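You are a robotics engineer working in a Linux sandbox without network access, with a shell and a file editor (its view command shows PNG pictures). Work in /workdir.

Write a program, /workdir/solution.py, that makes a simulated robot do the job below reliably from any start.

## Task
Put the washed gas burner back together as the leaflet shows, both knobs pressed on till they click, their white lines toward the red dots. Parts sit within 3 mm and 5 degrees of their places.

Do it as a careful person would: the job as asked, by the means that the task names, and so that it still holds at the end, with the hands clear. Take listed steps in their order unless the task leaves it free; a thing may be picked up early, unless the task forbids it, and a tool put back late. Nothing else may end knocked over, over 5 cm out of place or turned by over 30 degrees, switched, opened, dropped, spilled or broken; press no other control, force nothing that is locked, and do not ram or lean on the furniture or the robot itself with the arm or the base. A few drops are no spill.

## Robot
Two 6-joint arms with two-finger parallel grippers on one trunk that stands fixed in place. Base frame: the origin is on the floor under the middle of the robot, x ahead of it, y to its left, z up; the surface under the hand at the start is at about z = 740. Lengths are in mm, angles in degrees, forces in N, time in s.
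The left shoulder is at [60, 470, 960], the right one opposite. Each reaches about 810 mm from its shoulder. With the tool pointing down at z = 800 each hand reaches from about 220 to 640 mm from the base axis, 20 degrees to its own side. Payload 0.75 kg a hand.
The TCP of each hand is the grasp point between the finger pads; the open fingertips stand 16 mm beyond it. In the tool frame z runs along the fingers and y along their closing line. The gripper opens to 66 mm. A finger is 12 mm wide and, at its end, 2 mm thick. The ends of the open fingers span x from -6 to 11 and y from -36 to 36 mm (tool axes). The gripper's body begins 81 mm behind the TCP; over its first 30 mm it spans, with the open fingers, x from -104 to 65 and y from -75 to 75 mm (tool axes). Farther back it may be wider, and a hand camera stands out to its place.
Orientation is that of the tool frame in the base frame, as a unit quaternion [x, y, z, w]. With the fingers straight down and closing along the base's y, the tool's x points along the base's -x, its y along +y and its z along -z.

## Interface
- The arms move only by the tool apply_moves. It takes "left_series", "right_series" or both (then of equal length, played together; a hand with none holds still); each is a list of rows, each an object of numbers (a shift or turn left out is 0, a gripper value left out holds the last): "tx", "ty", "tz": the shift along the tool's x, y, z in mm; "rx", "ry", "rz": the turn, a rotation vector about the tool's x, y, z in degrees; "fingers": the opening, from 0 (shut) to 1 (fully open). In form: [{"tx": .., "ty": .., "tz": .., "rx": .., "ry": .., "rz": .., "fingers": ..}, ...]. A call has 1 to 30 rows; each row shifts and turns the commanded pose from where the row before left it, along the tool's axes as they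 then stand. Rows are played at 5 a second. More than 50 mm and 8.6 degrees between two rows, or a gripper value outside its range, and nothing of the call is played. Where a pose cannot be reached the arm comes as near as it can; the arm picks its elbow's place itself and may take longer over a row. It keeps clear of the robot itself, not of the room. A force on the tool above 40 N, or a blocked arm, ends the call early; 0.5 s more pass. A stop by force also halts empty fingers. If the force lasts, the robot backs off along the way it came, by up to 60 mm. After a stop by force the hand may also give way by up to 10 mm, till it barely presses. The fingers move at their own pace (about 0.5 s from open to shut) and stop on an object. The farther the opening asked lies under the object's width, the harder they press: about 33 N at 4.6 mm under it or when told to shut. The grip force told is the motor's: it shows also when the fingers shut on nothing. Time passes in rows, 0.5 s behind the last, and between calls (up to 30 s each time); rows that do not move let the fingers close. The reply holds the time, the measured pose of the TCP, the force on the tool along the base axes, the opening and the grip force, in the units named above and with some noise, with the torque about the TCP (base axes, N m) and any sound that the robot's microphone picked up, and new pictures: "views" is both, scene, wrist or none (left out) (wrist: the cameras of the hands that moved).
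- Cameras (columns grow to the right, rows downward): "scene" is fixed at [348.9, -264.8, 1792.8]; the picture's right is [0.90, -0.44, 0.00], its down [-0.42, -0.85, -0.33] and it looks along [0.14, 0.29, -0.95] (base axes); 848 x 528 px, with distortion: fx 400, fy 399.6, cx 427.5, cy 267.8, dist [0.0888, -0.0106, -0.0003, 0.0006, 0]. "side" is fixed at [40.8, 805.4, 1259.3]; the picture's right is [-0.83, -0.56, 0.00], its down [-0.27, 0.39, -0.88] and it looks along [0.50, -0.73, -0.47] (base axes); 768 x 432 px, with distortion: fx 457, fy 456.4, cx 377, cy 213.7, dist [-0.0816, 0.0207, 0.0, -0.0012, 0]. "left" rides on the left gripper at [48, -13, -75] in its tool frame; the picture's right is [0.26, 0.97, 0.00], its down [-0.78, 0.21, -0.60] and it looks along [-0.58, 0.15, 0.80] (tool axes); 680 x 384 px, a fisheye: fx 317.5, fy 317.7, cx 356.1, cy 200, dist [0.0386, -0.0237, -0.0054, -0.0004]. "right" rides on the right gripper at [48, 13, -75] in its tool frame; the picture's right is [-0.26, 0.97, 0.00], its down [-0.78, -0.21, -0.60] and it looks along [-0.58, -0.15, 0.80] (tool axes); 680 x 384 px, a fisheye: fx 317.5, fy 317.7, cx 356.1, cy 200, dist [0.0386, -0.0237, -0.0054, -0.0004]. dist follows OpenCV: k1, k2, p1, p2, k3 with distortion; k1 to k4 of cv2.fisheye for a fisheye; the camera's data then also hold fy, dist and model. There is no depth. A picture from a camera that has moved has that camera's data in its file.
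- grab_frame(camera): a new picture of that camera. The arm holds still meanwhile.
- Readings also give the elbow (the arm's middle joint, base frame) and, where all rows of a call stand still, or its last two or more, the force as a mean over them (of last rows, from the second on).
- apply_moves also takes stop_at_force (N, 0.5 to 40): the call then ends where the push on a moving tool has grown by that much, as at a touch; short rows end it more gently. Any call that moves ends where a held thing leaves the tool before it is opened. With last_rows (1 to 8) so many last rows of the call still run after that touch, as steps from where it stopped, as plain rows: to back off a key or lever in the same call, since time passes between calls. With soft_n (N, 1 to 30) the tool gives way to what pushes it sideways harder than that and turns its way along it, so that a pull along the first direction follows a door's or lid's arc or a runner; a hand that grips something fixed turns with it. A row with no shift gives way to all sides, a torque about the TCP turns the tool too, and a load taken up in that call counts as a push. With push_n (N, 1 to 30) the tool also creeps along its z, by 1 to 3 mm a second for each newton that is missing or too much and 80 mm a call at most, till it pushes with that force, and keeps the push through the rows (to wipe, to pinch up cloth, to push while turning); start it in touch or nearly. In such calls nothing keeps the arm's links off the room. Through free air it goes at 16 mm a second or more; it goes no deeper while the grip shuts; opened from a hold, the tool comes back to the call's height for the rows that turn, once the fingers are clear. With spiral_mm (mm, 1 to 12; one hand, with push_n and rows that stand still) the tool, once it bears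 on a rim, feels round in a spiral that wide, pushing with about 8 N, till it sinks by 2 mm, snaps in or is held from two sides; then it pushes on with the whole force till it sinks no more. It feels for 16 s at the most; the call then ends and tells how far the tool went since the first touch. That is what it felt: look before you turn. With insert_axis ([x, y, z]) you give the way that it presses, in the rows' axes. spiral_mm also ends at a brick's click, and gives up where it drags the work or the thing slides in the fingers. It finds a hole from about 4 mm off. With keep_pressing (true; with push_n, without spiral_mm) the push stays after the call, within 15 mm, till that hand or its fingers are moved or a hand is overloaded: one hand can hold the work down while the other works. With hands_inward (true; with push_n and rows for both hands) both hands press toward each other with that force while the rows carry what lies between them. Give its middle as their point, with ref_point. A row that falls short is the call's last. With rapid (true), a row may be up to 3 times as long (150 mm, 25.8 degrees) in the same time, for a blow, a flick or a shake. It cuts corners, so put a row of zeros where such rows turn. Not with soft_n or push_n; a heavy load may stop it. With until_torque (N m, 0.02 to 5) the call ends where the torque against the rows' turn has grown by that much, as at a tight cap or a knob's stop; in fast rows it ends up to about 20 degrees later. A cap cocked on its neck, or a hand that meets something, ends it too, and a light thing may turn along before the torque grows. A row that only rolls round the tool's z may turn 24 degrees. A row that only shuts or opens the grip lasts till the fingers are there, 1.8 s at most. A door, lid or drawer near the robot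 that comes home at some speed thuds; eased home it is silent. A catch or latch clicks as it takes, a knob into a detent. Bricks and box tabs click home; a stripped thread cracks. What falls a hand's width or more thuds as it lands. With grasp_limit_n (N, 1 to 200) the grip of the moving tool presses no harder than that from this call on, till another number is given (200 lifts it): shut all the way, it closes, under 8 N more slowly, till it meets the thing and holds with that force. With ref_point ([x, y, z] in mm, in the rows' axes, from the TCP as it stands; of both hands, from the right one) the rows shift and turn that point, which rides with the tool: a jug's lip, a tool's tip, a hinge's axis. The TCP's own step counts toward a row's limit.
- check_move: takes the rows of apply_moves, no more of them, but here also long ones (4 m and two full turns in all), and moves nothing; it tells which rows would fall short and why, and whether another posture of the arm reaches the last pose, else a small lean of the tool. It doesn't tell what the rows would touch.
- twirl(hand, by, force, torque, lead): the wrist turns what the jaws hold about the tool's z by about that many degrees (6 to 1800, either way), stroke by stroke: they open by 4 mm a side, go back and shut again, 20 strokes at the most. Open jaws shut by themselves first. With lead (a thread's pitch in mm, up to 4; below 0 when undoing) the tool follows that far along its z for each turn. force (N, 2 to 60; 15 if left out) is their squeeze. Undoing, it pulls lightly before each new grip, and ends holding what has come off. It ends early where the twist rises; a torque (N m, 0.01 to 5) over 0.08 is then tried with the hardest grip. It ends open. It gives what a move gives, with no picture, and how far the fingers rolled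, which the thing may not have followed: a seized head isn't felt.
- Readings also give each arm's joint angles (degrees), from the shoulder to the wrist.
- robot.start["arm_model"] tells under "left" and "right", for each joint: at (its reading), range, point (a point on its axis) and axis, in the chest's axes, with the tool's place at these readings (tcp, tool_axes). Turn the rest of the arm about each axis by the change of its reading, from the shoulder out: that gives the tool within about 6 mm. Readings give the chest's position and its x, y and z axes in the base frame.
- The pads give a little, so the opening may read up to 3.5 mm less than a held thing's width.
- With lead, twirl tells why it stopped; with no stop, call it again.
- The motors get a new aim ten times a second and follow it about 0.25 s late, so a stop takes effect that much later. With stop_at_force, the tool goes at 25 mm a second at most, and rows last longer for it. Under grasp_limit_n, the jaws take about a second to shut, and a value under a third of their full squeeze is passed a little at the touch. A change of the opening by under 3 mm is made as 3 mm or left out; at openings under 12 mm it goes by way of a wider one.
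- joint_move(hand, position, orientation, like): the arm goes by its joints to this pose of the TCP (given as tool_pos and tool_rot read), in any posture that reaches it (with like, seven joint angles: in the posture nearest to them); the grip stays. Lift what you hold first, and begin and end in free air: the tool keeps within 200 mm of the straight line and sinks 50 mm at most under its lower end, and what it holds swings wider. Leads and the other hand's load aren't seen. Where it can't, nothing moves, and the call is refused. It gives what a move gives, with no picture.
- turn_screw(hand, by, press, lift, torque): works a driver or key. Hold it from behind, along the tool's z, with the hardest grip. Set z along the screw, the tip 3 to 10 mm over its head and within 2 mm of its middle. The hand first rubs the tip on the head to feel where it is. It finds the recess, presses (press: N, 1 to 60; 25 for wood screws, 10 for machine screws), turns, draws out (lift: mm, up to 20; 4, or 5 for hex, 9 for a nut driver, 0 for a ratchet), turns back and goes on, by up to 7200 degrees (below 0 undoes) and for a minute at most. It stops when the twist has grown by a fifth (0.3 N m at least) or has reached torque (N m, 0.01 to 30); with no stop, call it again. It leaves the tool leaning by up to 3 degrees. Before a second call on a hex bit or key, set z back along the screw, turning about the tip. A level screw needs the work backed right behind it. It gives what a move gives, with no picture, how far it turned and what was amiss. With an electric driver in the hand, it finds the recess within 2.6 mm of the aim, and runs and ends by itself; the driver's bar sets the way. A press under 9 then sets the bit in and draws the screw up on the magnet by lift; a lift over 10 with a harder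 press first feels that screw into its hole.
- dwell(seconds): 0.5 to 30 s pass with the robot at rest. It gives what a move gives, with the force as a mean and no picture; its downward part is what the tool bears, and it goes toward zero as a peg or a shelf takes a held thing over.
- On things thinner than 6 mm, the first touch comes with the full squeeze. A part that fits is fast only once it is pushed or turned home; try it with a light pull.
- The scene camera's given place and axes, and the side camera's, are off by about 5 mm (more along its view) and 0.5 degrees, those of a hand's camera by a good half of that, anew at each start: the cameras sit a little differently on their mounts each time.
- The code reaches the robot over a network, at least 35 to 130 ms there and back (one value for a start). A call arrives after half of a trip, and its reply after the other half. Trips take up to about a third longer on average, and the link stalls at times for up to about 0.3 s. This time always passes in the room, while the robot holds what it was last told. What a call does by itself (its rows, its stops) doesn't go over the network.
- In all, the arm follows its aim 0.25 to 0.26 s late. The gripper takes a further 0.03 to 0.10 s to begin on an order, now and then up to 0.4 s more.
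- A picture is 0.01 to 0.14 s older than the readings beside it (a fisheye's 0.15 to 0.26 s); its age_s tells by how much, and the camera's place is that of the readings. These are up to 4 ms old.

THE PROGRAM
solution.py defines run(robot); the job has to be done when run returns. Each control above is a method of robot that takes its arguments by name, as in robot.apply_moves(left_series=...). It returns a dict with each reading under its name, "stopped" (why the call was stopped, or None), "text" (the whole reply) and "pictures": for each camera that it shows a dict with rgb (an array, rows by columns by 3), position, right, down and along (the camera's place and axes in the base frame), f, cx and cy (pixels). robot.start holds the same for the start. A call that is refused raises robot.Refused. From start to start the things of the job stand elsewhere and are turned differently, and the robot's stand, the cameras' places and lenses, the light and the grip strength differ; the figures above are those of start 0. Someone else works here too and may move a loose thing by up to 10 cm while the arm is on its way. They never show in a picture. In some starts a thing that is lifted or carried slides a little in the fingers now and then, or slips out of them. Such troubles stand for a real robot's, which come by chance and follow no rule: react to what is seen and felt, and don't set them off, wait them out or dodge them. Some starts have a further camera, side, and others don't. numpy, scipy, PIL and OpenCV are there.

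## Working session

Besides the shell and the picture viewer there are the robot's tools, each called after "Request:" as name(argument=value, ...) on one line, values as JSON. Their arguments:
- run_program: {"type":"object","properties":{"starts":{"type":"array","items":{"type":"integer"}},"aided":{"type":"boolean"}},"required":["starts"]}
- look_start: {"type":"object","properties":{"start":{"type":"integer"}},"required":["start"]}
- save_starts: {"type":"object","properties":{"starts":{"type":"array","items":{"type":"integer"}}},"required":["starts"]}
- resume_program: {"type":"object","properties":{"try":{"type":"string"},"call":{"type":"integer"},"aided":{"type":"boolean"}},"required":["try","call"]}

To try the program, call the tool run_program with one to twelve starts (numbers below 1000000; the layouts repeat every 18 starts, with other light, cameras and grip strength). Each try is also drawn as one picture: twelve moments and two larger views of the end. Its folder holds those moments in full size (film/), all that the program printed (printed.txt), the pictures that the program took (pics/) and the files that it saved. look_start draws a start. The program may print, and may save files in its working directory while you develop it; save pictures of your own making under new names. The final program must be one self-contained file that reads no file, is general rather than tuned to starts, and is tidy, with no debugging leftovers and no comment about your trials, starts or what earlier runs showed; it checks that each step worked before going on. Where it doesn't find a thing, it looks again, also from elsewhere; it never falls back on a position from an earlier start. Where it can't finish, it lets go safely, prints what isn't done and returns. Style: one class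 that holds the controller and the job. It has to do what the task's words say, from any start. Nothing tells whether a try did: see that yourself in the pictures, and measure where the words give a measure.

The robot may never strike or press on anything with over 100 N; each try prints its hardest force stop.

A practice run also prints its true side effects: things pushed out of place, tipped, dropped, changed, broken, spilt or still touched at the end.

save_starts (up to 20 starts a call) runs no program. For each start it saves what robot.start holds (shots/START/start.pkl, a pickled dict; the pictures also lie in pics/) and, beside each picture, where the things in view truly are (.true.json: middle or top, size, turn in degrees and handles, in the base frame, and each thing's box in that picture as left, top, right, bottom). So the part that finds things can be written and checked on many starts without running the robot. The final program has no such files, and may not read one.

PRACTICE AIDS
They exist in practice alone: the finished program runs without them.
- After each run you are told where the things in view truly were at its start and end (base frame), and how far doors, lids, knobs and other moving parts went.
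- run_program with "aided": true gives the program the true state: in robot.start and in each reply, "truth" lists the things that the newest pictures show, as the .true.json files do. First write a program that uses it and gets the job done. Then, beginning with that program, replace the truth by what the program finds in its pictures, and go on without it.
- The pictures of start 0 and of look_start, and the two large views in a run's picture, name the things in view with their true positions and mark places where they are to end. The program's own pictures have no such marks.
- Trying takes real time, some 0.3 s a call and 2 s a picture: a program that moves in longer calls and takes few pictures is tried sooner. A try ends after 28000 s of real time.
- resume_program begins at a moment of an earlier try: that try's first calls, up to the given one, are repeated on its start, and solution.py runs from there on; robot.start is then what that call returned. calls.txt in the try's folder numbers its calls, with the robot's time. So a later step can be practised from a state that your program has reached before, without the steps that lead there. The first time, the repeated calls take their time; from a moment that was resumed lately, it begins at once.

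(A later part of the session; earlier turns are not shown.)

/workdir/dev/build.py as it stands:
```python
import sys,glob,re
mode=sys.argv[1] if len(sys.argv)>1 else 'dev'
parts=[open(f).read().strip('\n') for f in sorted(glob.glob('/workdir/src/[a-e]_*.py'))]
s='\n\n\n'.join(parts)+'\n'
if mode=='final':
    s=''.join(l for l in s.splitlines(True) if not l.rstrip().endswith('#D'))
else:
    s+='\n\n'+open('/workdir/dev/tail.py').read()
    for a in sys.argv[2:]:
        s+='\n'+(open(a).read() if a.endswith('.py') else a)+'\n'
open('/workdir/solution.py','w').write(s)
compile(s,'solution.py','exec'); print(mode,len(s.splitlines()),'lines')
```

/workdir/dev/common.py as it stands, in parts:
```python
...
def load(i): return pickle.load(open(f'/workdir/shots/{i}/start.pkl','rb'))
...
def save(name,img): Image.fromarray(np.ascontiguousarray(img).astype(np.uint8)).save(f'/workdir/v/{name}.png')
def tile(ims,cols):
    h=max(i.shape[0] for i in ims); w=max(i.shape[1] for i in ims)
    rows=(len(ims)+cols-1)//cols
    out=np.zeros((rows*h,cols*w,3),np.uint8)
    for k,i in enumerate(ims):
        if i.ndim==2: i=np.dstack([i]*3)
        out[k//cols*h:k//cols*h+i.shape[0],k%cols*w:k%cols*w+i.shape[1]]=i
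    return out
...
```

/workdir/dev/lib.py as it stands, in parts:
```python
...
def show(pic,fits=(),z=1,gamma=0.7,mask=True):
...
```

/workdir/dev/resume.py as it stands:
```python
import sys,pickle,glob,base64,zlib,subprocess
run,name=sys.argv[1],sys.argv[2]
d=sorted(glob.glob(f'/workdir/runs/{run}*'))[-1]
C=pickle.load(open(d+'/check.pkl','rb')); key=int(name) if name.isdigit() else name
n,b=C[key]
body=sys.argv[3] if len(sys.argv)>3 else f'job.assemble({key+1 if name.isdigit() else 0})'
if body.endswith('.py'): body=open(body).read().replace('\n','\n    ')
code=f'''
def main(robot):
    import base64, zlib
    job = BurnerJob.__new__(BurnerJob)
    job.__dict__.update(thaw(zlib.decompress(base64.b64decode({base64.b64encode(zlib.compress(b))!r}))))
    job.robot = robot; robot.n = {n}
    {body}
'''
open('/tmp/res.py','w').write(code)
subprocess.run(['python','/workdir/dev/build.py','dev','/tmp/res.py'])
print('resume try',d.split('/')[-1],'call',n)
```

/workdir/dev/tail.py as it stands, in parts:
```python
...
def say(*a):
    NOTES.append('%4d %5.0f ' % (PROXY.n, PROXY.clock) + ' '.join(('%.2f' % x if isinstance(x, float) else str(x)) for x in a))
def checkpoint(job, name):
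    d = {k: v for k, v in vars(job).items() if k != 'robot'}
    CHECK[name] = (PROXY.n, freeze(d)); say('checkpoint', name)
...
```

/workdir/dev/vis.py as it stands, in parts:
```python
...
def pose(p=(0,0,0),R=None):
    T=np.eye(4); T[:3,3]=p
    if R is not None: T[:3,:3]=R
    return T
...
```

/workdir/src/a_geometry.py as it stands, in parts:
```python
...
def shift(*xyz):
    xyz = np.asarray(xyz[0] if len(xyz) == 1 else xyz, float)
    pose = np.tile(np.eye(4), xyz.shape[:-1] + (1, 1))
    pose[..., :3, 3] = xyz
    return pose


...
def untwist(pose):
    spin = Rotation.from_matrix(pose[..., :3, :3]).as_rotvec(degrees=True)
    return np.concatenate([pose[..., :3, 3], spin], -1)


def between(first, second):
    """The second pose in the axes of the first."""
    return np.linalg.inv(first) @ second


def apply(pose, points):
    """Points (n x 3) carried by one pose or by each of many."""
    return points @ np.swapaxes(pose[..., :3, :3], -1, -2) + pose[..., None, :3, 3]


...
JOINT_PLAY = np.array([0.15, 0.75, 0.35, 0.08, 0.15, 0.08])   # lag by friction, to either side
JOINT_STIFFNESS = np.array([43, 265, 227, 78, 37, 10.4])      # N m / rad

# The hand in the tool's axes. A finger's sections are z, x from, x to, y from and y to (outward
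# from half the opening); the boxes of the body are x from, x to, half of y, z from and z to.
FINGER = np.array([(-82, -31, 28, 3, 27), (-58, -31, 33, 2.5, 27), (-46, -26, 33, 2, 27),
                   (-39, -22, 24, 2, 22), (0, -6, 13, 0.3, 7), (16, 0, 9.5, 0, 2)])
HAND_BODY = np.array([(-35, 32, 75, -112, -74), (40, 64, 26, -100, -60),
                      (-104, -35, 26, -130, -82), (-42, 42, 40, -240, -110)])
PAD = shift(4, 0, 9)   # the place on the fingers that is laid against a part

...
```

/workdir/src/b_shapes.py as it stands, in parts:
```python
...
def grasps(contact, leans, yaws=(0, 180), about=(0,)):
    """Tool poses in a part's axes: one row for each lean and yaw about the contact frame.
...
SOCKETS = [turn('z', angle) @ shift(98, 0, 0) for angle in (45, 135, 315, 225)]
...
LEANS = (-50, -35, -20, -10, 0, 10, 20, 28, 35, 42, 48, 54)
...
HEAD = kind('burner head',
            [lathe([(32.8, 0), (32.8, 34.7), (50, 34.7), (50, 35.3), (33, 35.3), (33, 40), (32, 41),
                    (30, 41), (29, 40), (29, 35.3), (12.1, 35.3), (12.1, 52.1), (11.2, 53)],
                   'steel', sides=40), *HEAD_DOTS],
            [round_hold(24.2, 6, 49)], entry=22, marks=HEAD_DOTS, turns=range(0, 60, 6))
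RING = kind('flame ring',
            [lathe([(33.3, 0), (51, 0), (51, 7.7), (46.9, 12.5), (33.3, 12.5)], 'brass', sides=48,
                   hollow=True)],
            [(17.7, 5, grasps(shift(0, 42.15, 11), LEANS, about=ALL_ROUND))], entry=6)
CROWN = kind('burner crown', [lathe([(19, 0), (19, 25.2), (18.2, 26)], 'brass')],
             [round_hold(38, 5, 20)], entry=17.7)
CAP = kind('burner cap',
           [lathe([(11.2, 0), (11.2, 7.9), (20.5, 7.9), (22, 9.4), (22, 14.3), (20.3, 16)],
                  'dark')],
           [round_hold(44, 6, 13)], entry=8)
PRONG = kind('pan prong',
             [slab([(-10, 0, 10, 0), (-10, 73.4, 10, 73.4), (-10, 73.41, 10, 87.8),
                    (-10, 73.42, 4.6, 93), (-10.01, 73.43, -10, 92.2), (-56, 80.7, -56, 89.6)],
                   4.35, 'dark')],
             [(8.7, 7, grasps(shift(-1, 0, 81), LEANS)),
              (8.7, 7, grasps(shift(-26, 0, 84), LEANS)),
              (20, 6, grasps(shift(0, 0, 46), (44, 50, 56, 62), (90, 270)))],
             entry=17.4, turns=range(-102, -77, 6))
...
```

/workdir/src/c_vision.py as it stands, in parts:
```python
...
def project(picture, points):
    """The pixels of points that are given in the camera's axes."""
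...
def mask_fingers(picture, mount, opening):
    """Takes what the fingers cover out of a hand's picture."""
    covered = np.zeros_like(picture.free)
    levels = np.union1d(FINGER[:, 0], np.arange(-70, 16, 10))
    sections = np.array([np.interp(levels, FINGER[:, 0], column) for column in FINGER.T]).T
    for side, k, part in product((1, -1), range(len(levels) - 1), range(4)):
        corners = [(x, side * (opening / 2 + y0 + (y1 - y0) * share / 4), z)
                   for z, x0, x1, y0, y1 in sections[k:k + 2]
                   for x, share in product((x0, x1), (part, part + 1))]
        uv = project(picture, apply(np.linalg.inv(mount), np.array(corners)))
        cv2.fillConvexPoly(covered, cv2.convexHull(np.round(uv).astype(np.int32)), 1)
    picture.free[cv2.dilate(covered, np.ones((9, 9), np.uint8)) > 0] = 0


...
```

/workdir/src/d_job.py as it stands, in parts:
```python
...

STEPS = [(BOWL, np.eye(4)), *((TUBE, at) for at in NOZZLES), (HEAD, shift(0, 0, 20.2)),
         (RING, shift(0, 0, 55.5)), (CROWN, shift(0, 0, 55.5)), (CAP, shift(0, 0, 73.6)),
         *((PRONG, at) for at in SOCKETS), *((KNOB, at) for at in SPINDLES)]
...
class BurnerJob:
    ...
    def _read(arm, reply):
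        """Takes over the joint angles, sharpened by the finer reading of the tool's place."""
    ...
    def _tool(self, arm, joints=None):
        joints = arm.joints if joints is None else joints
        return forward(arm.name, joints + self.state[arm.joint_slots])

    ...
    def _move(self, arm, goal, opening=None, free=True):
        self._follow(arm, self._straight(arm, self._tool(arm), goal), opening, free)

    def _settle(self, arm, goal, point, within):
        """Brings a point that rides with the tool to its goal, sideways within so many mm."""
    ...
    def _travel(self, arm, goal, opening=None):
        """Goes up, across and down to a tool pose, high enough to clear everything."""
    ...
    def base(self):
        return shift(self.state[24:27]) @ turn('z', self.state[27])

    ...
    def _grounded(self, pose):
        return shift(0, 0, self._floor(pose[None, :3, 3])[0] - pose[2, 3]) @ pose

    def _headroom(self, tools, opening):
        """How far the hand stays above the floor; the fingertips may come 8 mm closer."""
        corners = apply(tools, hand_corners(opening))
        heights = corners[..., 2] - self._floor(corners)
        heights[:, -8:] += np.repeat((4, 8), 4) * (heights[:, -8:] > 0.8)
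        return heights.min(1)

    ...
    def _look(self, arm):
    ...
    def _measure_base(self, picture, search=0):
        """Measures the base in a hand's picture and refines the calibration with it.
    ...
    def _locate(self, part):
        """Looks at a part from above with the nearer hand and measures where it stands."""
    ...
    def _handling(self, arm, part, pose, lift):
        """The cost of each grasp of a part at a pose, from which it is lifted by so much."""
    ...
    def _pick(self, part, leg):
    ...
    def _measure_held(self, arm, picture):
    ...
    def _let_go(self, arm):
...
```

View /workdir/start0/pics/000_scene.png

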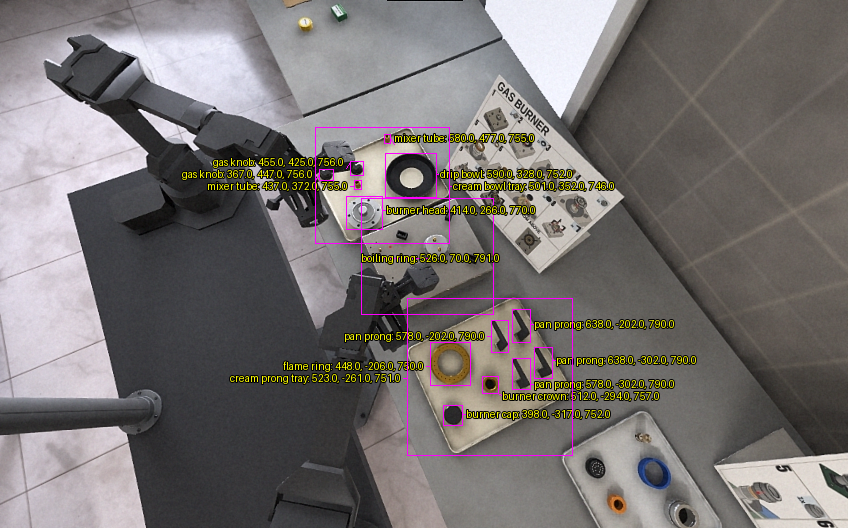

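View /workdir/v/leaf.png

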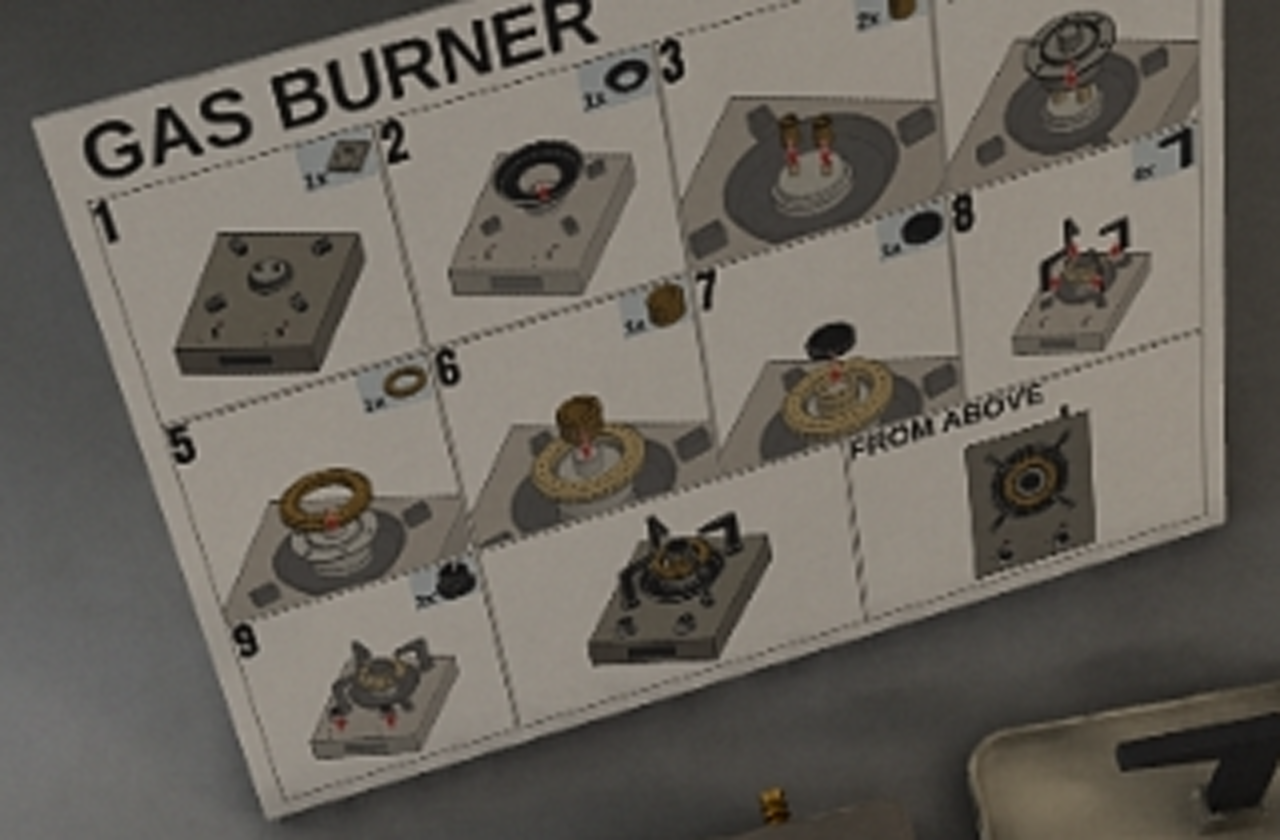

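```bash
cd /workdir; dev/n 010 | awk '$1>=363' | head -90; ls runs/010_start0 runs/010_start0/pics | head -80
```

```text
 363 573 measure burner cap 0.86 91 [543.54 63.61 876.64] -121.04 [-0.62 -0.25 -0.87]
 363 573 checkpoint 6
 365 579 measure pan prong 0.72 127 [ 571.2 -330.59 742.69] -92.43 [-0.01 0.42 -1.38]
 365 579 LEG pan prong right 29 0 False 6.32 10.00
 367 584 measure pan prong 0.66 117 [ 570.06 -330.64 743.31] -91.28 [-1.14 -0.05 0.62]
 368 586 settled 0 [-0.14 -0.39 0.72]
 373 592 settled 4 [-0.19 0.24 1.17]
 374 593 closed 8.60 8.70
 378 604 held 0.77 74 [-11.27 3.08 -4.92 1.81 7.33 -0.49]
 378 604 base right 0.52 67 [ 0.62 -0.06 0.2 0. -0.07 -0.05]
 380 607 down [ 0.2 -0.1 26.15] stalled 3.37 [4.4, 4.2, -2.9]
 381 608 down [ 1.18 1.45 26.16] stalled 6.38 [9.6, 10.2, 0.1]
 382 609 down [ 0.39 0.47 20.8 ] stalled 0.00 [10.9, 11.6, 0.7]
 383 609 down [-0.59 -0.56 15.77] stalled 0.00 [10.1, 12.9, -0.5]
 384 610 down [-0.2 -0.01 15.9 ] stalled 3.14 [7.1, 8.7, -1.2]
 385 611 down [ 0.31 0.97 14.58] stalled 4.82 [7.9, 10.2, -0.1]
 386 612 down [ 0.35 1.24 13.1 ] stalled 6.33 [9.1, 11.3, 2.1]
 387 613 down [ 0.95 2.2 13.08] stalled 9.31 [3.5, 5.6, 1.9]
 387 613 inserted [ 0.95 2.2 13.08]
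 389 614 held 0.58 67 [ 1.48 -1.8 0.14 -1.08 -0.83 -0. ]
 389 614 base right 0.83 77 [ 0.44 0.39 0.51 0.07 -0.06 -0.01]
 391 616 down [ 0.41 0.25 24.6 ] stalled 0.00 [-6.2, -7.4, -1.2]
 392 617 down [-0.95 1.16 23.02] stalled 0.00 [-5.5, -5.8, -0.4]
 393 618 down [ 1.9 1.58 22.33] stalled 2.31 [2.2, 3.2, 1.6]
 394 619 down [-0.33 -1.77 14.87] stalled 0.00 [-9.9, -10.8, -3.1]
 395 620 down [ 1.9 0.58 14.76] stalled 2.88 [1.3, 2.4, 0.6]
 396 620 down [ 1.4 1.18 12.33] stalled 0.00 [3.2, 4.0, 4.9]
 397 621 down [ 1.61 1.34 12.28] stalled 2.95 [6.0, 7.5, 10.5]
 398 622 down [ 1.6 1.4 12.25] stalled 5.92 [4.8, 5.1, 11.5]
 399 623 down [ 1.76 1.88 12.23] stalled 8.90 [3.2, 4.0, 13.5]
 400 624 down [ 2.69 3.7 12.73] stalled 12.40 [3.5, 2.9, 14.5]
 400 624 inserted [ 2.69 3.7 12.73]
 402 625 held 0.72 67 [ 1.45 0.37 0.77 0.46 -0.83 -0.45]
 402 625 base right 0.86 76 [ 0.46 0.63 0.65 0.1 -0.06 0. ]
 404 627 down [-0.32 1.05 27.83] stalled 2.28 [-3.8, -4.3, -0.8]
 405 628 down [ 1.24 3.11 27.07] stalled 4.52 [1.3, 2.9, 1.8]
 406 629 down [ 1.09 1.46 24.04] stalled 0.00 [-2.8, -1.2, 0.0]
 407 630 down [-0.87 -0.84 17.67] stalled 0.00 [-2.7, -3.5, -1.7]
 408 630 down [-0.57 -0.44 16.61] stalled 1.94 [-0.1, -0.8, 1.0]
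 409 631 down [-0.2 0.08 14.56] stalled 0.00 [-0.1, -0.5, 0.8]
 410 632 down [ 0.1 1.75 13.38] stalled 1.83 [2.2, 3.5, 5.8]
 411 633 down [ 0.82 2.46 13.35] stalled 4.79 [4.2, 5.2, 10.9]
 412 634 down [ 1.76 3.28 13.24] stalled 7.68 [1.4, 3.7, 11.2]
 413 634 down [ 1.99 3.53 13.21] stalled 10.65 [2.3, 3.3, 14.2]
 413 634 inserted [ 1.99 3.53 13.21]
 415 636 held 0.67 69 [ 1.34 0.77 0.77 0.51 -0.9 0.02]
 415 636 base right 0.77 75 [ 0.43 0.57 0.61 0.1 -0.05 0. ]
 417 638 down [ 0.16 1.42 26.17] stalled 0.00 [1.8, 1.8, 1.7]
 418 639 down [ 0.11 1.04 21.69] stalled 0.00 [1.8, 2.3, 1.9]
 419 640 down [-0.38 -0.15 17.45] stalled 0.00 [-3.9, -2.4, -1.3]
 420 640 down [-0.79 -0.73 14.94] stalled 0.00 [-1.2, -2.3, 1.5]
 421 641 down [ 0.67 1.21 14.8 ] stalled 2.86 [3.3, 3.9, 5.8]
 422 642 down [ 1.97 2.5 14.86] stalled 5.92 [6.3, 7.9, 11.2]
 423 643 down [ 2.06 2.65 14.9 ] stalled 8.96 [4.2, 4.7, 11.8]
 424 644 down [ 1.42 2.34 14.54] stalled 11.60 [5.5, 7.8, 13.4]
 424 644 inserted [ 1.42 2.34 14.54]
 426 645 held 0.75 73 [-2.49 0.95 -1.66 0.49 1.62 0.17]
 426 645 base right 0.76 68 [ 0.38 0.53 0.53 0.08 -0.05 0. ]
 428 647 down [-0.92 0.15 19.9 ] stalled 0.00 [13.0, 14.0, -1.8]
 429 648 down [-0.17 1.03 18.98] stalled 2.08 [12.2, 13.1, 0.5]
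 430 649 down [ 1.23 -0.2 17.66] stalled 3.76 [10.8, 12.3, -0.8]
 431 650 down [ 1.21 0.2 15.48] stalled 0.00 [8.6, 11.6, -0.7]
 432 650 down [ 0.17 -0.65 13.1 ] stalled 0.00 [6.9, 6.3, -1.7]
 433 651 down [ 0.48 -0.17 13.08] stalled 2.98 [10.0, 11.2, 2.9]
 434 652 down [ 1.19 0.54 13.05] stalled 5.95 [8.1, 9.2, 3.2]
 435 653 down [ 1.56 0.92 12.96] stalled 8.86 [9.1, 10.4, 5.6]
 436 653 down [ 2.22 1.98 13.05] stalled 11.95 [7.0, 8.4, 7.4]
 436 653 inserted [ 2.22 1.98 13.05]
 437 655 Traceback (most recent call last):
<run_path>.Setback: the pan prong does not go in
runs/010_start0:
calls.txt
check.pkl
film
film.png
log.pkl
notes.txt
pics
printed.txt
solution.py

runs/010_start0/pics:
109_left.json
109_left.png
111_left.json
111_left.png
113_left.json
113_left.png
130_left.json
130_left.png
137_left.json
137_left.png
149_left.json
149_left.png
174_left.json
174_left.png
177_left.json
177_left.png
180_left.json
180_left.png
195_left.json
195_left.png
203_left.json
203_left.png
219_left.json
219_left.png
241_left.json
241_left.png
243_left.json
243_left.png
247_left.json
247_left.png
260_left.json
260_left.png
278_left.json
278_left.png
285_right.json
285_right.png
288_right.json
288_right.png
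303_right.json
303_right.png
323_right.json
323_right.png
326_right.json
326_right.png
329_right.json
329_right.png
347_right.json
347_right.png
353_right.json
353_right.png
366_right.json
366_right.png
387_right.json
387_right.png
389_right.json
389_right.png
393_right.json
393_right.png
400_right.json
400_right.png
407_right.json
407_right.png
410_right.json
410_right.png
412_right.json
412_right.png
423_right.json
423_right.png
```

```bash
cd /workdir; dev/x <<'E'
F=pickle.load(open('/tmp/fing.pkl','rb'))
ims=[]
for pic,op,m in F:
    print(op, m[:3,3])
    ims.append(show(pic,z=1,gamma=0.45))
save('f',tile(ims,2))
E
```

```text
10.8 [ 46.08 -10.47 -76.15]
27.7 [ 46.08 -10.47 -76.15]
65.5 [ 46.08 -10.47 -76.15]
22.3 [ 47.42  14.3  -75.66]
```

View /workdir/v/f.png

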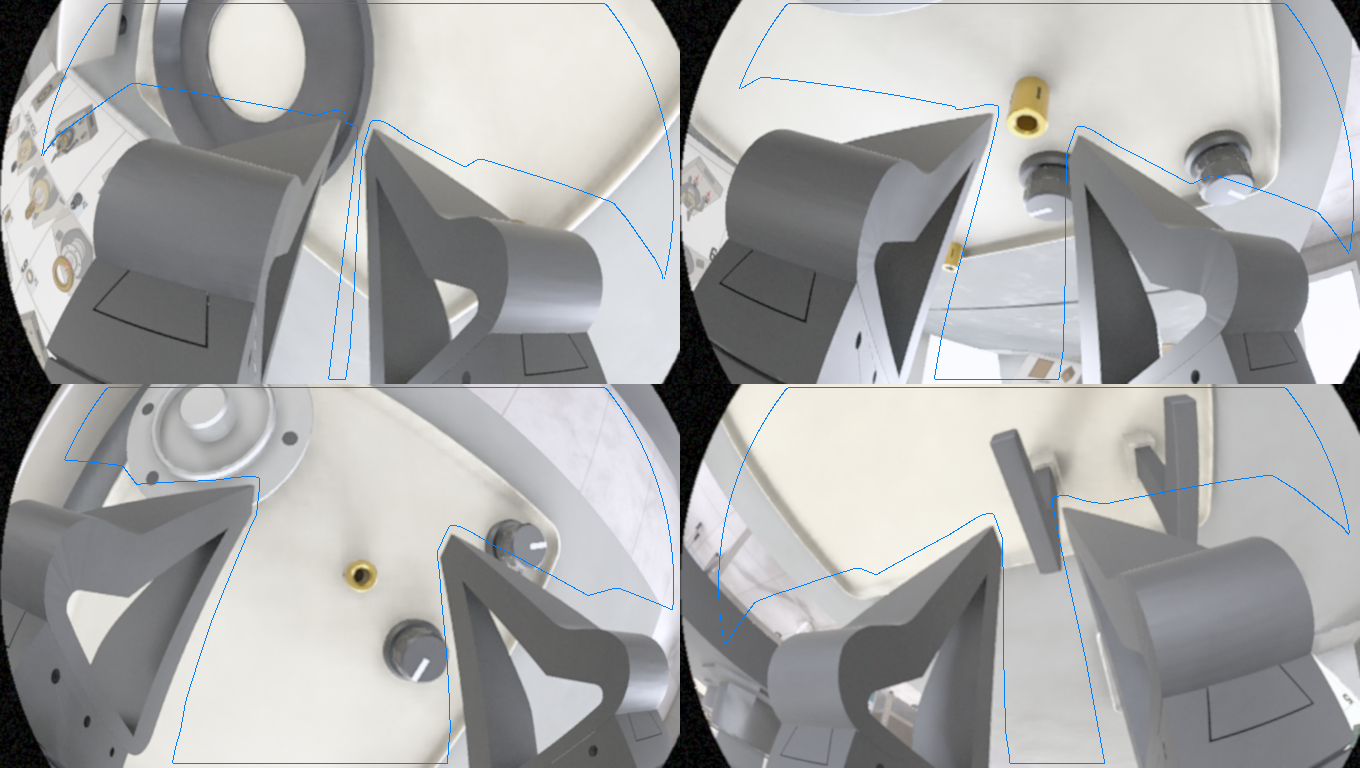

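```bash
cd /workdir; dev/x <<'E'
from scipy.optimize import least_squares
F=pickle.load(open('/tmp/fing.pkl','rb'))
# (picture, side) -> wedge points, knuckle points ; side -1 = left in picture
W={(0,-1):[(340,121),(215,153),(337,143),(283,305),(280,135),(310,225)],(0,1):[(374,129),(365,153),(369,305),(515,221),(450,176)],
   (1,-1):[(312,113),(309,138),(163,144),(250,308),(240,126)],(1,1):[(398,136),(389,160),(399,308),(545,231)],
   (2,-1):[(253,101),(251,128),(90,126),(167,308)],(2,1):[(452,150),(441,173),(462,308),(603,247)],
   (3,-1):[(313,143),(322,166),(160,243),(320,330)],(3,1):[(384,125),(388,152),(520,164),(440,330)]}
K={(0,-1):[(152,139),(94,230),(215,153),(110,170)],(0,1):[(570,231),(602,280),(515,221)],(1,-1):[(103,130),(46,210),(163,144)],(1,1):[(600,239),(628,280),(545,231)],
   (2,-1):[(25,116),(90,126)],(2,1):[(645,253),(668,290),(603,247)],(3,-1):[(120,249),(90,290),(160,243)],(3,1):[(572,153),(633,230),(520,164)]}
def pieces(p):
    a,b,c,d,e,f,y0,g,h,xk,zk,r,zt=p
    tip=np.array([(x,y,zt) for x in (a,b) for y in (y0,y0+2)]); root=np.array([(x,y,-50) for x in (c,d) for y in (e,f)])
    w=[np.vstack([tip+(root-tip)*s for s in (s0,s0+0.1)]) for s0 in np.arange(0,1.2,0.1)]
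    an=np.radians(np.arange(0,360,20)); ring=np.stack([xk+r*np.cos(an),0*an,zk+r*np.sin(an)],1)
    k=[np.vstack([ring+(0,y,0) for y in (g+(h-g)*s,g+(h-g)*(s+.25))]) for s in (0,.25,.5,.75)]
    return w,k
def hulls(i,side,P):
    pic,op,m=F[i]
    return [cv2.convexHull(project(pic,apply(np.linalg.inv(m),(X+(0,op/2,0))*(1,side,1))).astype(np.float32)) for X in P]
def res(p):
    w,k=pieces(p); out=[]
    for D,P in ((W,w),(K,k)):
        for (i,s),pts in D.items():
            H=hulls(i,s,P)
            out+=[max(cv2.pointPolygonTest(h,(float(u),float(v)),True) for h in H) for u,v in pts]
    return np.r_[out,0.05*(p-p0)]
p0=np.array([0,9.5,-24,20,1,20,0,2,26,24,-52,8,16.])
r=least_squares(res,p0,diff_step=1e-3,loss='soft_l1',x_scale=1.0)
print(r.x, np.round(r.fun,1))
w,k=pieces(r.x); ims=[]
for i in range(4):
    im=show(F[i][0],gamma=0.45,mask=False); M=np.zeros(im.shape[:2],np.uint8)
    for s in (1,-1):
        for h in hulls(i,s,w+k): cv2.fillConvexPoly(M,np.round(h).astype(np.int32),255)
    im[cv2.Canny(M,50,100)>0]=(255,0,0); ims.append(im)
save('f',tile(ims,2))
E
```

```text
[ -2.49   8.14 -24.91  23.22   6.36  25.07   0.     2.13  27.05  17.64 -48.99   9.15  16.19] [ -0.3  -1.3  -3.    3.4   1.   -0.7   0.3  -0.3   0.6  -1.   -0.3  -1.   -0.7  -1.5  -1.1  -0.4  -0.1  -0.2  -0.3   1.6  -0.7   0.5  -0.1   0.5   0.2   0.8   0.7   2.9  -0.6  -0.9   3.8
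 -11.3   4.2   1.7   0.4   0.   -2.6  -0.3  -1.4   1.4  -2.8  -0.    0.3  -2.1   0.3   0.1  -2.3  -0.    3.   -2.3  -3.6   0.1  -0.3   4.8   3.    5.9   5.9   4.3  -4.1   4.5  -0.1  -0.1
  -0.    0.2   0.3   0.3   0.    0.    0.1  -0.3   0.2   0.1   0. ]
```

View /workdir/v/f.png

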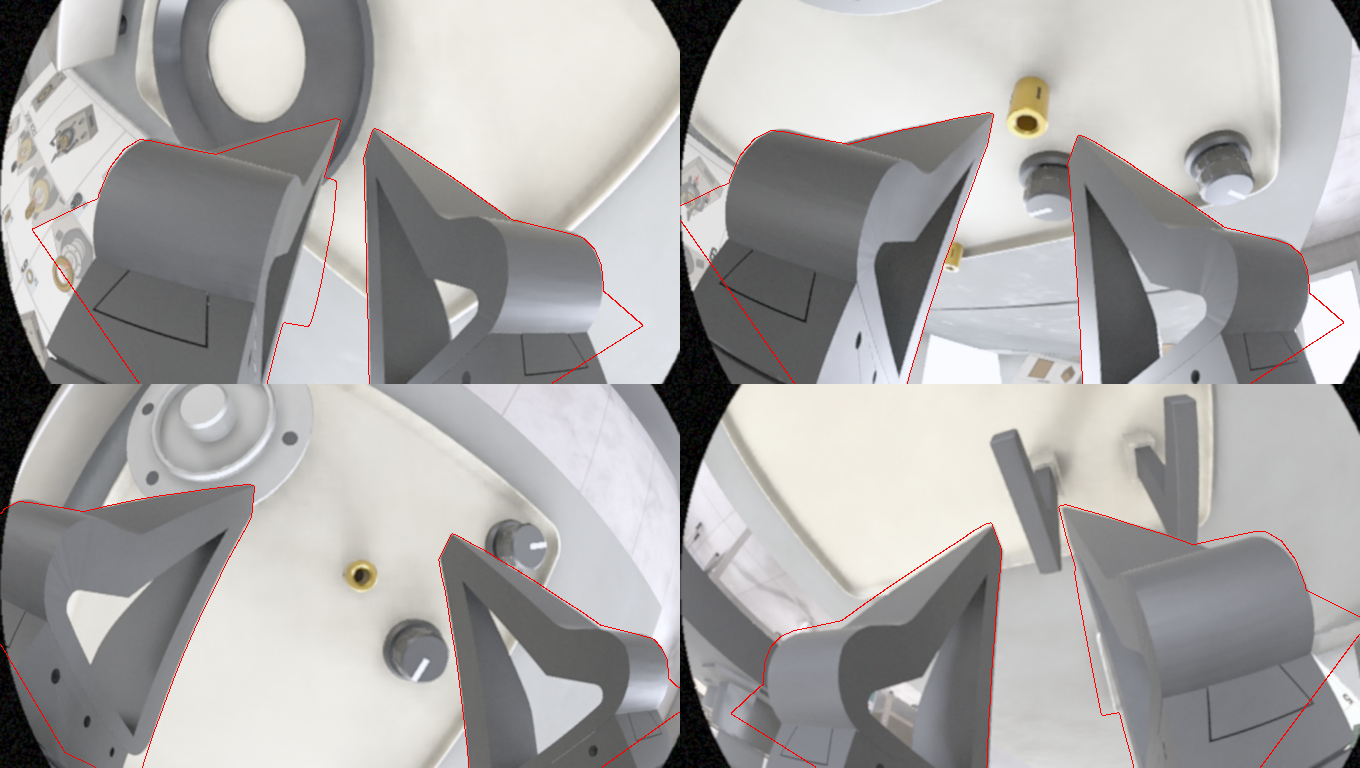

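```bash
cd /workdir; python - <<'E'
import re
p='src/a_geometry.py'; s=open(p).read()
a=s.index('FINGER = np.array'); b=s.index('HAND_BODY =')
s=s[:a]+'''FINGER = np.array([(-84, -36, 29, 8, 28), (-57, -28, 25, 6.5, 27), (-49, -24.6, 26.8, 6, 27),
                   (-44, -23, 25.4, 5.6, 27), (-41, -22, 22, 5.4, 27), (-40, -21.6, 21, 5.3, 21.6),
                   (16.2, -2.5, 8.1, 0, 2)])
'''+s[b:]
s=s.replace("PAD = shift(4, 0, 9) ","PAD = shift(3, 0, 9) ")
s=s.replace("JOINT_STIFFNESS = np.array([43, 265, 227, 78, 37, 10.4])      # N m / rad\n","")
open(p,'w').write(s)
p='src/c_vision.py'; s=open(p).read()
s=s.replace("np.arange(-70, 16, 10))","np.arange(-70, 16, 14))").replace("np.ones((9, 9), np.uint8)","np.ones((7, 7), np.uint8)")
open(p,'w').write(s)
p='src/d_job.py'; s=open(p).read()
s=s.replace('''(HEAD, shift(0, 0, 20.2)),
         (RING, shift(0, 0, 55.5)), (CROWN, shift(0, 0, 55.5)), (CAP, shift(0, 0, 73.6)),''','''(HEAD, shift(0, 0, 12)),
         (RING, shift(0, 0, 47.3)), (CROWN, shift(0, 0, 47.3)), (CAP, shift(0, 0, 66)),''')
s=s.replace("heights[:, -8:] += np.repeat((4, 8), 4) * (heights[:, -8:] > 0.8)","heights[:, -4:] += 8 * (heights[:, -4:] > 0.8)")
open(p,'w').write(s)
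p='src/b_shapes.py'; s=open(p).read()
s=s.replace("entry=22, marks","entry=30, marks")
s=s.replace('''             [(8.7, 7, grasps(shift(-1, 0, 81), LEANS)),
              (8.7, 7, grasps(shift(-26, 0, 84), LEANS)),
              (20, 6, grasps(shift(0, 0, 46), (44, 50, 56, 62), (90, 270)))],''','''             [(8.7, 7, grasps(shift(0, 0, 42), LEANS, (180,))),
              (20, 6, grasps(shift(0, 0, 42), (44, 50, 56, 62), (90, 270)))],''')
open(p,'w').write(s)
E
dev/x <<'E'
F=pickle.load(open('/tmp/fing.pkl','rb'))
ims=[]
for pic,op,m in F:
    pic.free[:]=1; t=time.time(); mask_fingers(pic,m,op); print(time.time()-t)
    ims.append(show(pic,z=1,gamma=0.45))
save('f',tile(ims,2))
J,M=job('010','6' and 6)
print(J.base, J.holders[0])
for p in J.parts:
    if p.kind is PRONG:
        print(p.pose[:3,3]); 
        for arm in J.arms: print(arm.name, J._handling(arm,p,J._grounded(p.pose),31)[:,0])
p=[p for p in J.parts if p.kind is PRONG][0]
for s in SOCKETS:
    print(s[:3,3])
    for arm in J.arms: print(arm.name, J._handling(arm,p,J.base@s,31)[:,0])
E
```

```text
0.006334543228149414
0.004144191741943359
0.00403285026550293
0.003991365432739258
[[  1.     0.04   0.   545.04]
 [ -0.04   1.     0.    62.99]
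 [  0.     0.     1.   809.57]
 [  0.     0.     0.     1.  ]] [[  -0.01    1.      0.    634.49]
 [  -1.     -0.01    0.   -230.77]
 [   0.      0.      1.    744.21]
 [   0.      0.      0.      1.  ]]
[ 634.49 -230.77  744.21]
left [inf inf inf inf inf inf inf inf inf inf inf inf inf inf inf inf inf inf inf inf]
right [inf inf inf inf inf inf inf inf inf inf inf inf inf inf inf inf inf inf inf inf]
[ 633.25 -329.76  744.21]
left [inf inf inf inf inf inf inf inf inf inf inf inf inf inf inf inf inf inf inf inf]
right [ inf  inf  inf  inf 0.67 0.62 0.91 1.26 1.39 1.85 2.5  3.38  inf  inf  inf  inf  inf  inf  inf  inf]
[ 574.45 -233.02  744.21]
left [inf inf inf inf inf inf inf inf inf inf inf inf inf inf inf inf inf inf inf inf]
right [ inf  inf  inf 0.62 0.09 1.73  inf  inf  inf  inf  inf  inf 3.13 3.1  4.29  inf  inf  inf  inf  inf]
[ 573.22 -332.01  744.21]
left [inf inf inf inf inf inf inf inf inf inf inf inf inf inf inf inf inf inf inf inf]
right [ inf  inf  inf 0.27 0.07 0.32 0.71 1.07 1.16 1.51 2.   2.64  inf  inf  inf  inf  inf  inf  inf  inf]
[69.3 69.3  0. ]
left [ inf  inf  inf  inf  inf  inf  inf  inf  inf  inf  inf  inf  inf  inf  inf  inf 1.68 2.42 3.49  inf]
right [inf inf inf inf inf inf inf inf inf inf inf inf inf inf inf inf inf inf inf inf]
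[-69.3  69.3   0. ]
left [ inf  inf  inf 0.18 0.   0.09 0.24 0.47 0.97  inf  inf  inf 1.97 2.78  inf  inf 1.81 2.25 2.49 2.98]
right [ inf  inf  inf  inf  inf  inf  inf  inf  inf  inf  inf  inf  inf  inf  inf  inf 2.89 2.19 2.97  inf]
[ 69.3 -69.3   0. ]
left [inf inf inf inf inf inf inf inf inf inf inf inf inf inf inf inf inf inf inf inf]
right [ inf  inf  inf  inf  inf  inf  inf  inf  inf  inf  inf  inf 1.45 2.38  inf  inf  inf  inf  inf  inf]
[-69.3 -69.3   0. ]
left [ inf  inf  inf  inf  inf  inf  inf  inf  inf  inf  inf  inf 2.07  inf  inf  inf  inf  inf  inf  inf]
right [ inf  inf  inf  inf  inf  inf 0.23 0.45 0.7  1.74  inf  inf  inf  inf  inf  inf  inf  inf  inf  inf]
```

View /workdir/v/f.png

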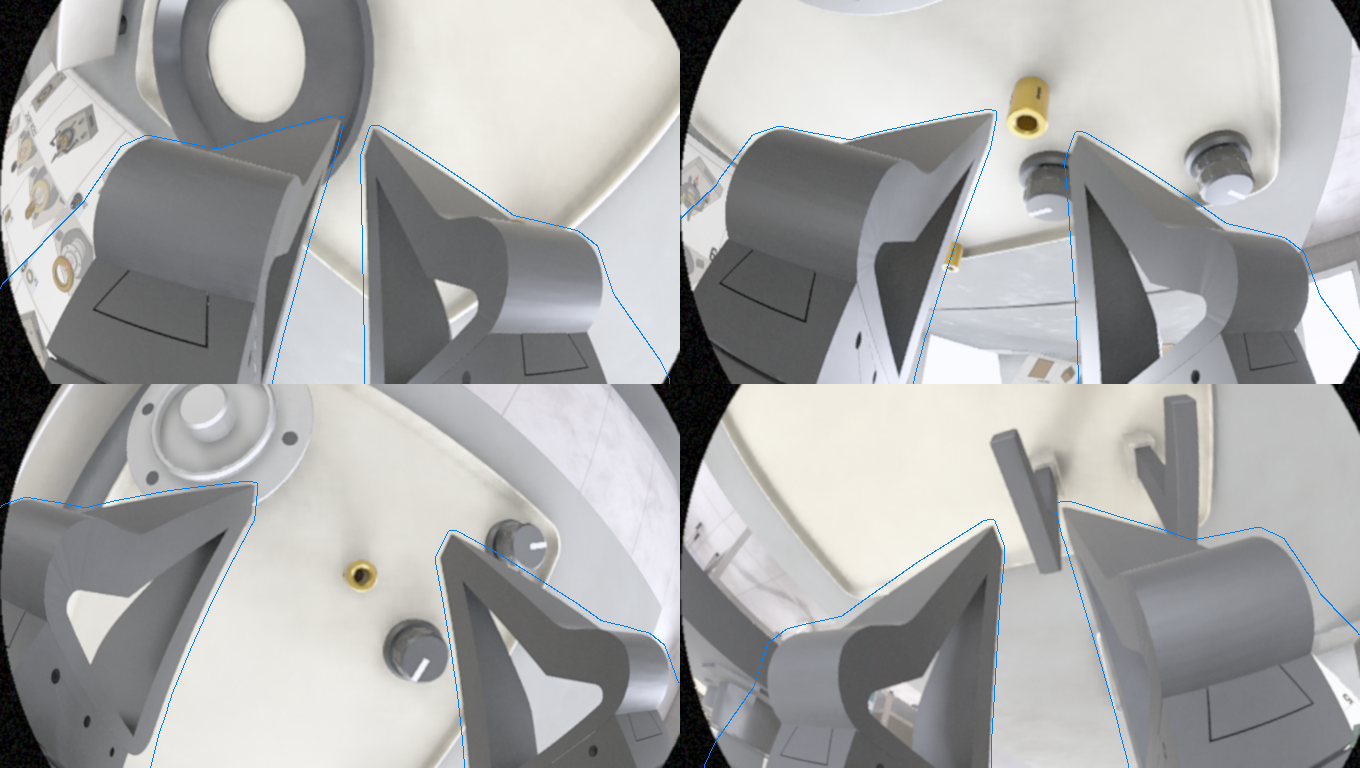

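```bash
cd /workdir; cat > /tmp/body.py <<'E'
arm = job.arms[1]
def near(x, y): return min([p for p in job.parts if p.kind is PRONG], key=lambda p: np.hypot(p.pose[0,3]-x, p.pose[1,3]-y))
def press(arm, push, spiral, n=3):
    axis = job._tool(arm)[:3, :3].T @ (0, 0, -1)
    kw = dict(spiral_mm=spiral) if spiral else {}
    r = robot.apply_moves(**{arm.name + '_series': [dict(tx=0)] * n}, push_n=push, insert_axis=axis.tolist(), **kw)
    job._read(arm, r); arm.command = arm.joints + arm.middle
    say('press', r['stopped'], r[arm.name + '_contact_force'])
    return r
for part, row, seat in ((near(573, -332), 6, SOCKETS[3]), (near(574, -233), 13, SOCKETS[2])):
    job._locate(part)
    leg = Record(arm=arm, row=row, column=0, final=True, goal=job.base @ seat, entry=PRONG.entry, goal_column=0)
    job._pick(part, leg)
    job._move(arm, shift(0, 0, 20) @ job._tool(arm))
    job._measure_held(arm, job._look(arm))
    tool = lambda base, h: shift(0, 0, h) @ base @ seat @ np.linalg.inv(part.grip)
    job._travel(arm, tool(job.base, 17.4 + 25))
    checkpoint(job, 'hover%d' % row)
    for attempt in range(3):
        pic = job._look(arm)
        job._measure_held(arm, pic)
        base = job._measure_base(pic); base = job.base if base is None else base
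        job._move(arm, tool(base, 17.4 + 5))
        job._settle(arm, tool(base, 17.4 + 5), part.grip[:3, 3], 0.8)
        say('before', untwist(between(base @ seat, job._tool(arm) @ part.grip)))
        press(arm, 10, 3)
        e = untwist(between(base @ seat, job._tool(arm) @ part.grip))
        say('after', e)
        job._look(arm)
        if e[2] < 4: break
        job._move(arm, tool(base, 17.4 + 25))
    job._let_go(arm); part.seat = seat
    checkpoint(job, 'done%d' % row)
E
python dev/resume.py 010 6 /tmp/body.py
```

```text
dev 1322 lines
resume try 010_start0 call 363
```

Request:
resume_program(try="010_start0", call=363, aided=true)

```text
start 0: the program ran to its end; ended at 587 s after 5 calls; force stops 0; side effects: none; picture: runs/011_start0/film.png
truly, at the start (base frame, mm): boiling ring middle [526.0, 70.0, 791.0], turned -91.0 degrees; drip bowl middle [590.0, 328.0, 752.0], turned 6.0 degrees; mixer tube middle [437.0, 372.0, 755.0], turned 122.0 degrees; mixer tube middle [580.0, 477.0, 755.0], turned -45.0 degrees; burner head middle [414.0, 266.0, 770.0], turned 167.0 degrees; flame ring middle [448.0, -206.0, 750.0], turned -90.0 degrees; burner crown middle [512.0, -294.0, 757.0], turned -177.0 degrees; burner cap middle [398.0, -317.0, 752.0], turned 37.0 degrees; pan prong middle [578.0, -202.0, 790.0], turned -90.0 degrees; pan prong middle [638.0, -202.0, 790.0], turned -90.0 degrees; pan prong middle [578.0, -302.0, 790.0], turned -90.0 degrees; pan prong middle [638.0, -302.0, 790.0], turned -90.0 degrees; gas knob middle [367.0, 447.0, 756.0], turned 42.0 degrees; gas knob middle [455.0, 425.0, 756.0], turned -88.0 degrees; cream prong tray middle [523.0, -261.0, 751.0], turned -90.0 degrees; cream bowl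 tray middle [501.0, 352.0, 746.0], turned -88.0 degrees
truly, at the end (base frame, mm): boiling ring middle [526.0, 70.0, 791.0], turned -91.0 degrees; drip bowl middle [545.0, 69.0, 819.0], turned 6.0 degrees; mixer tube middle [446.0, 340.0, 751.0], turned -153.0 degrees; mixer tube middle [535.0, 70.0, 837.0], turned -32.0 degrees; burner head middle [548.0, 64.0, 852.0], turned 118.0 degrees; flame ring middle [547.0, 69.0, 871.0], turned 27.0 degrees; burner crown middle [550.0, 62.0, 873.0], turned -94.0 degrees; burner cap middle [551.0, 60.0, 887.0], turned -94.0 degrees; pan prong middle [578.0, -202.0, 790.0], turned -90.0 degrees; pan prong middle [638.0, -202.0, 790.0], turned -90.0 degrees; pan prong middle [578.0, -302.0, 790.0], turned -90.0 degrees; pan prong middle [638.0, -302.0, 790.0], turned -90.0 degrees; gas knob middle [368.0, 447.0, 756.0], turned 42.0 degrees; gas knob middle [457.0, 425.0, 756.0], turned -88.0 degrees; cream prong tray middle [523.0, -261.0, 751.0], turned -90.0 degrees; spray rose middle [640.0, -555.0, 754.0], turned -90.0 degrees
Traceback (most recent call last):
  File "solution.py", line 1275, in run
    main(PROXY)
    ~~~~^^^^^^^
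  File "solution.py", line 1300, in main
    job._pick(part, leg)
    ~~~~~~~~~^^^^^^^^^^^
  File "solution.py", line 1110, in _pick
    raise Setback(f'the {kind.name} is not where it was seen')
<run_path>.Setback: the pan prong is not where it was seen
```

```bash
cd /workdir; sed -n '1,3p;80,90p;360,368p' runs/010_start0/calls.txt | cut -c1-200; wc -l runs/010_start0/calls.txt; echo; sed -n '1,3p;80,90p;360,370p' runs/011_start0/calls.txt | cut -c1-200; dev/n 011
```

```text
1 6.2 s apply_moves
2 7.0 s joint_move
3 13.6 s apply_moves
80 205.3 s apply_moves
81 206.4 s apply_moves
82 208.0 s apply_moves
83 208.1 s grab_frame
84 212.1 s apply_moves
85 212.2 s grab_frame
86 217.4 s apply_moves
87 217.5 s grab_frame
88 219.0 s apply_moves
89 220.2 s apply_moves
90 221.4 s apply_moves
360 570.7 s apply_moves
361 571.9 s apply_moves
362 573.4 s apply_moves
363 573.5 s grab_frame
364 578.9 s apply_moves
365 579.0 s grab_frame
366 584.2 s apply_moves
367 584.3 s grab_frame
368 585.8 s apply_moves
437 runs/010_start0/calls.txt

1 6.2 s apply_moves
2 7.0 s joint_move
3 13.6 s apply_moves
80 205.3 s apply_moves
81 206.4 s apply_moves
82 208.0 s apply_moves
83 208.1 s grab_frame
84 212.1 s apply_moves
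85 212.2 s grab_frame
86 217.4 s apply_moves
87 217.5 s grab_frame
88 219.0 s apply_moves
89 220.2 s apply_moves
90 221.4 s apply_moves
360 570.4 s apply_moves
361 571.6 s apply_moves
362 573.2 s apply_moves
363 573.2 s grab_frame
364 578.7 s apply_moves
365 578.8 s grab_frame
366 585.5 s apply_moves
367 586.7 s apply_moves
368 586.8 s grab_frame
 365 579 measure pan prong 0.71 128 [ 571.47 -330.43 742.7 ] -91.39 [-2.74 0.59 -1.38]
 368 587 measure pan prong 0.33 174 [ 571.22 -330.38 743.13] -91.05 [-0.25 0.04 0.43]
 368 587 Traceback (most recent call last):
<run_path>.Setback: the pan prong is not where it was seen
```

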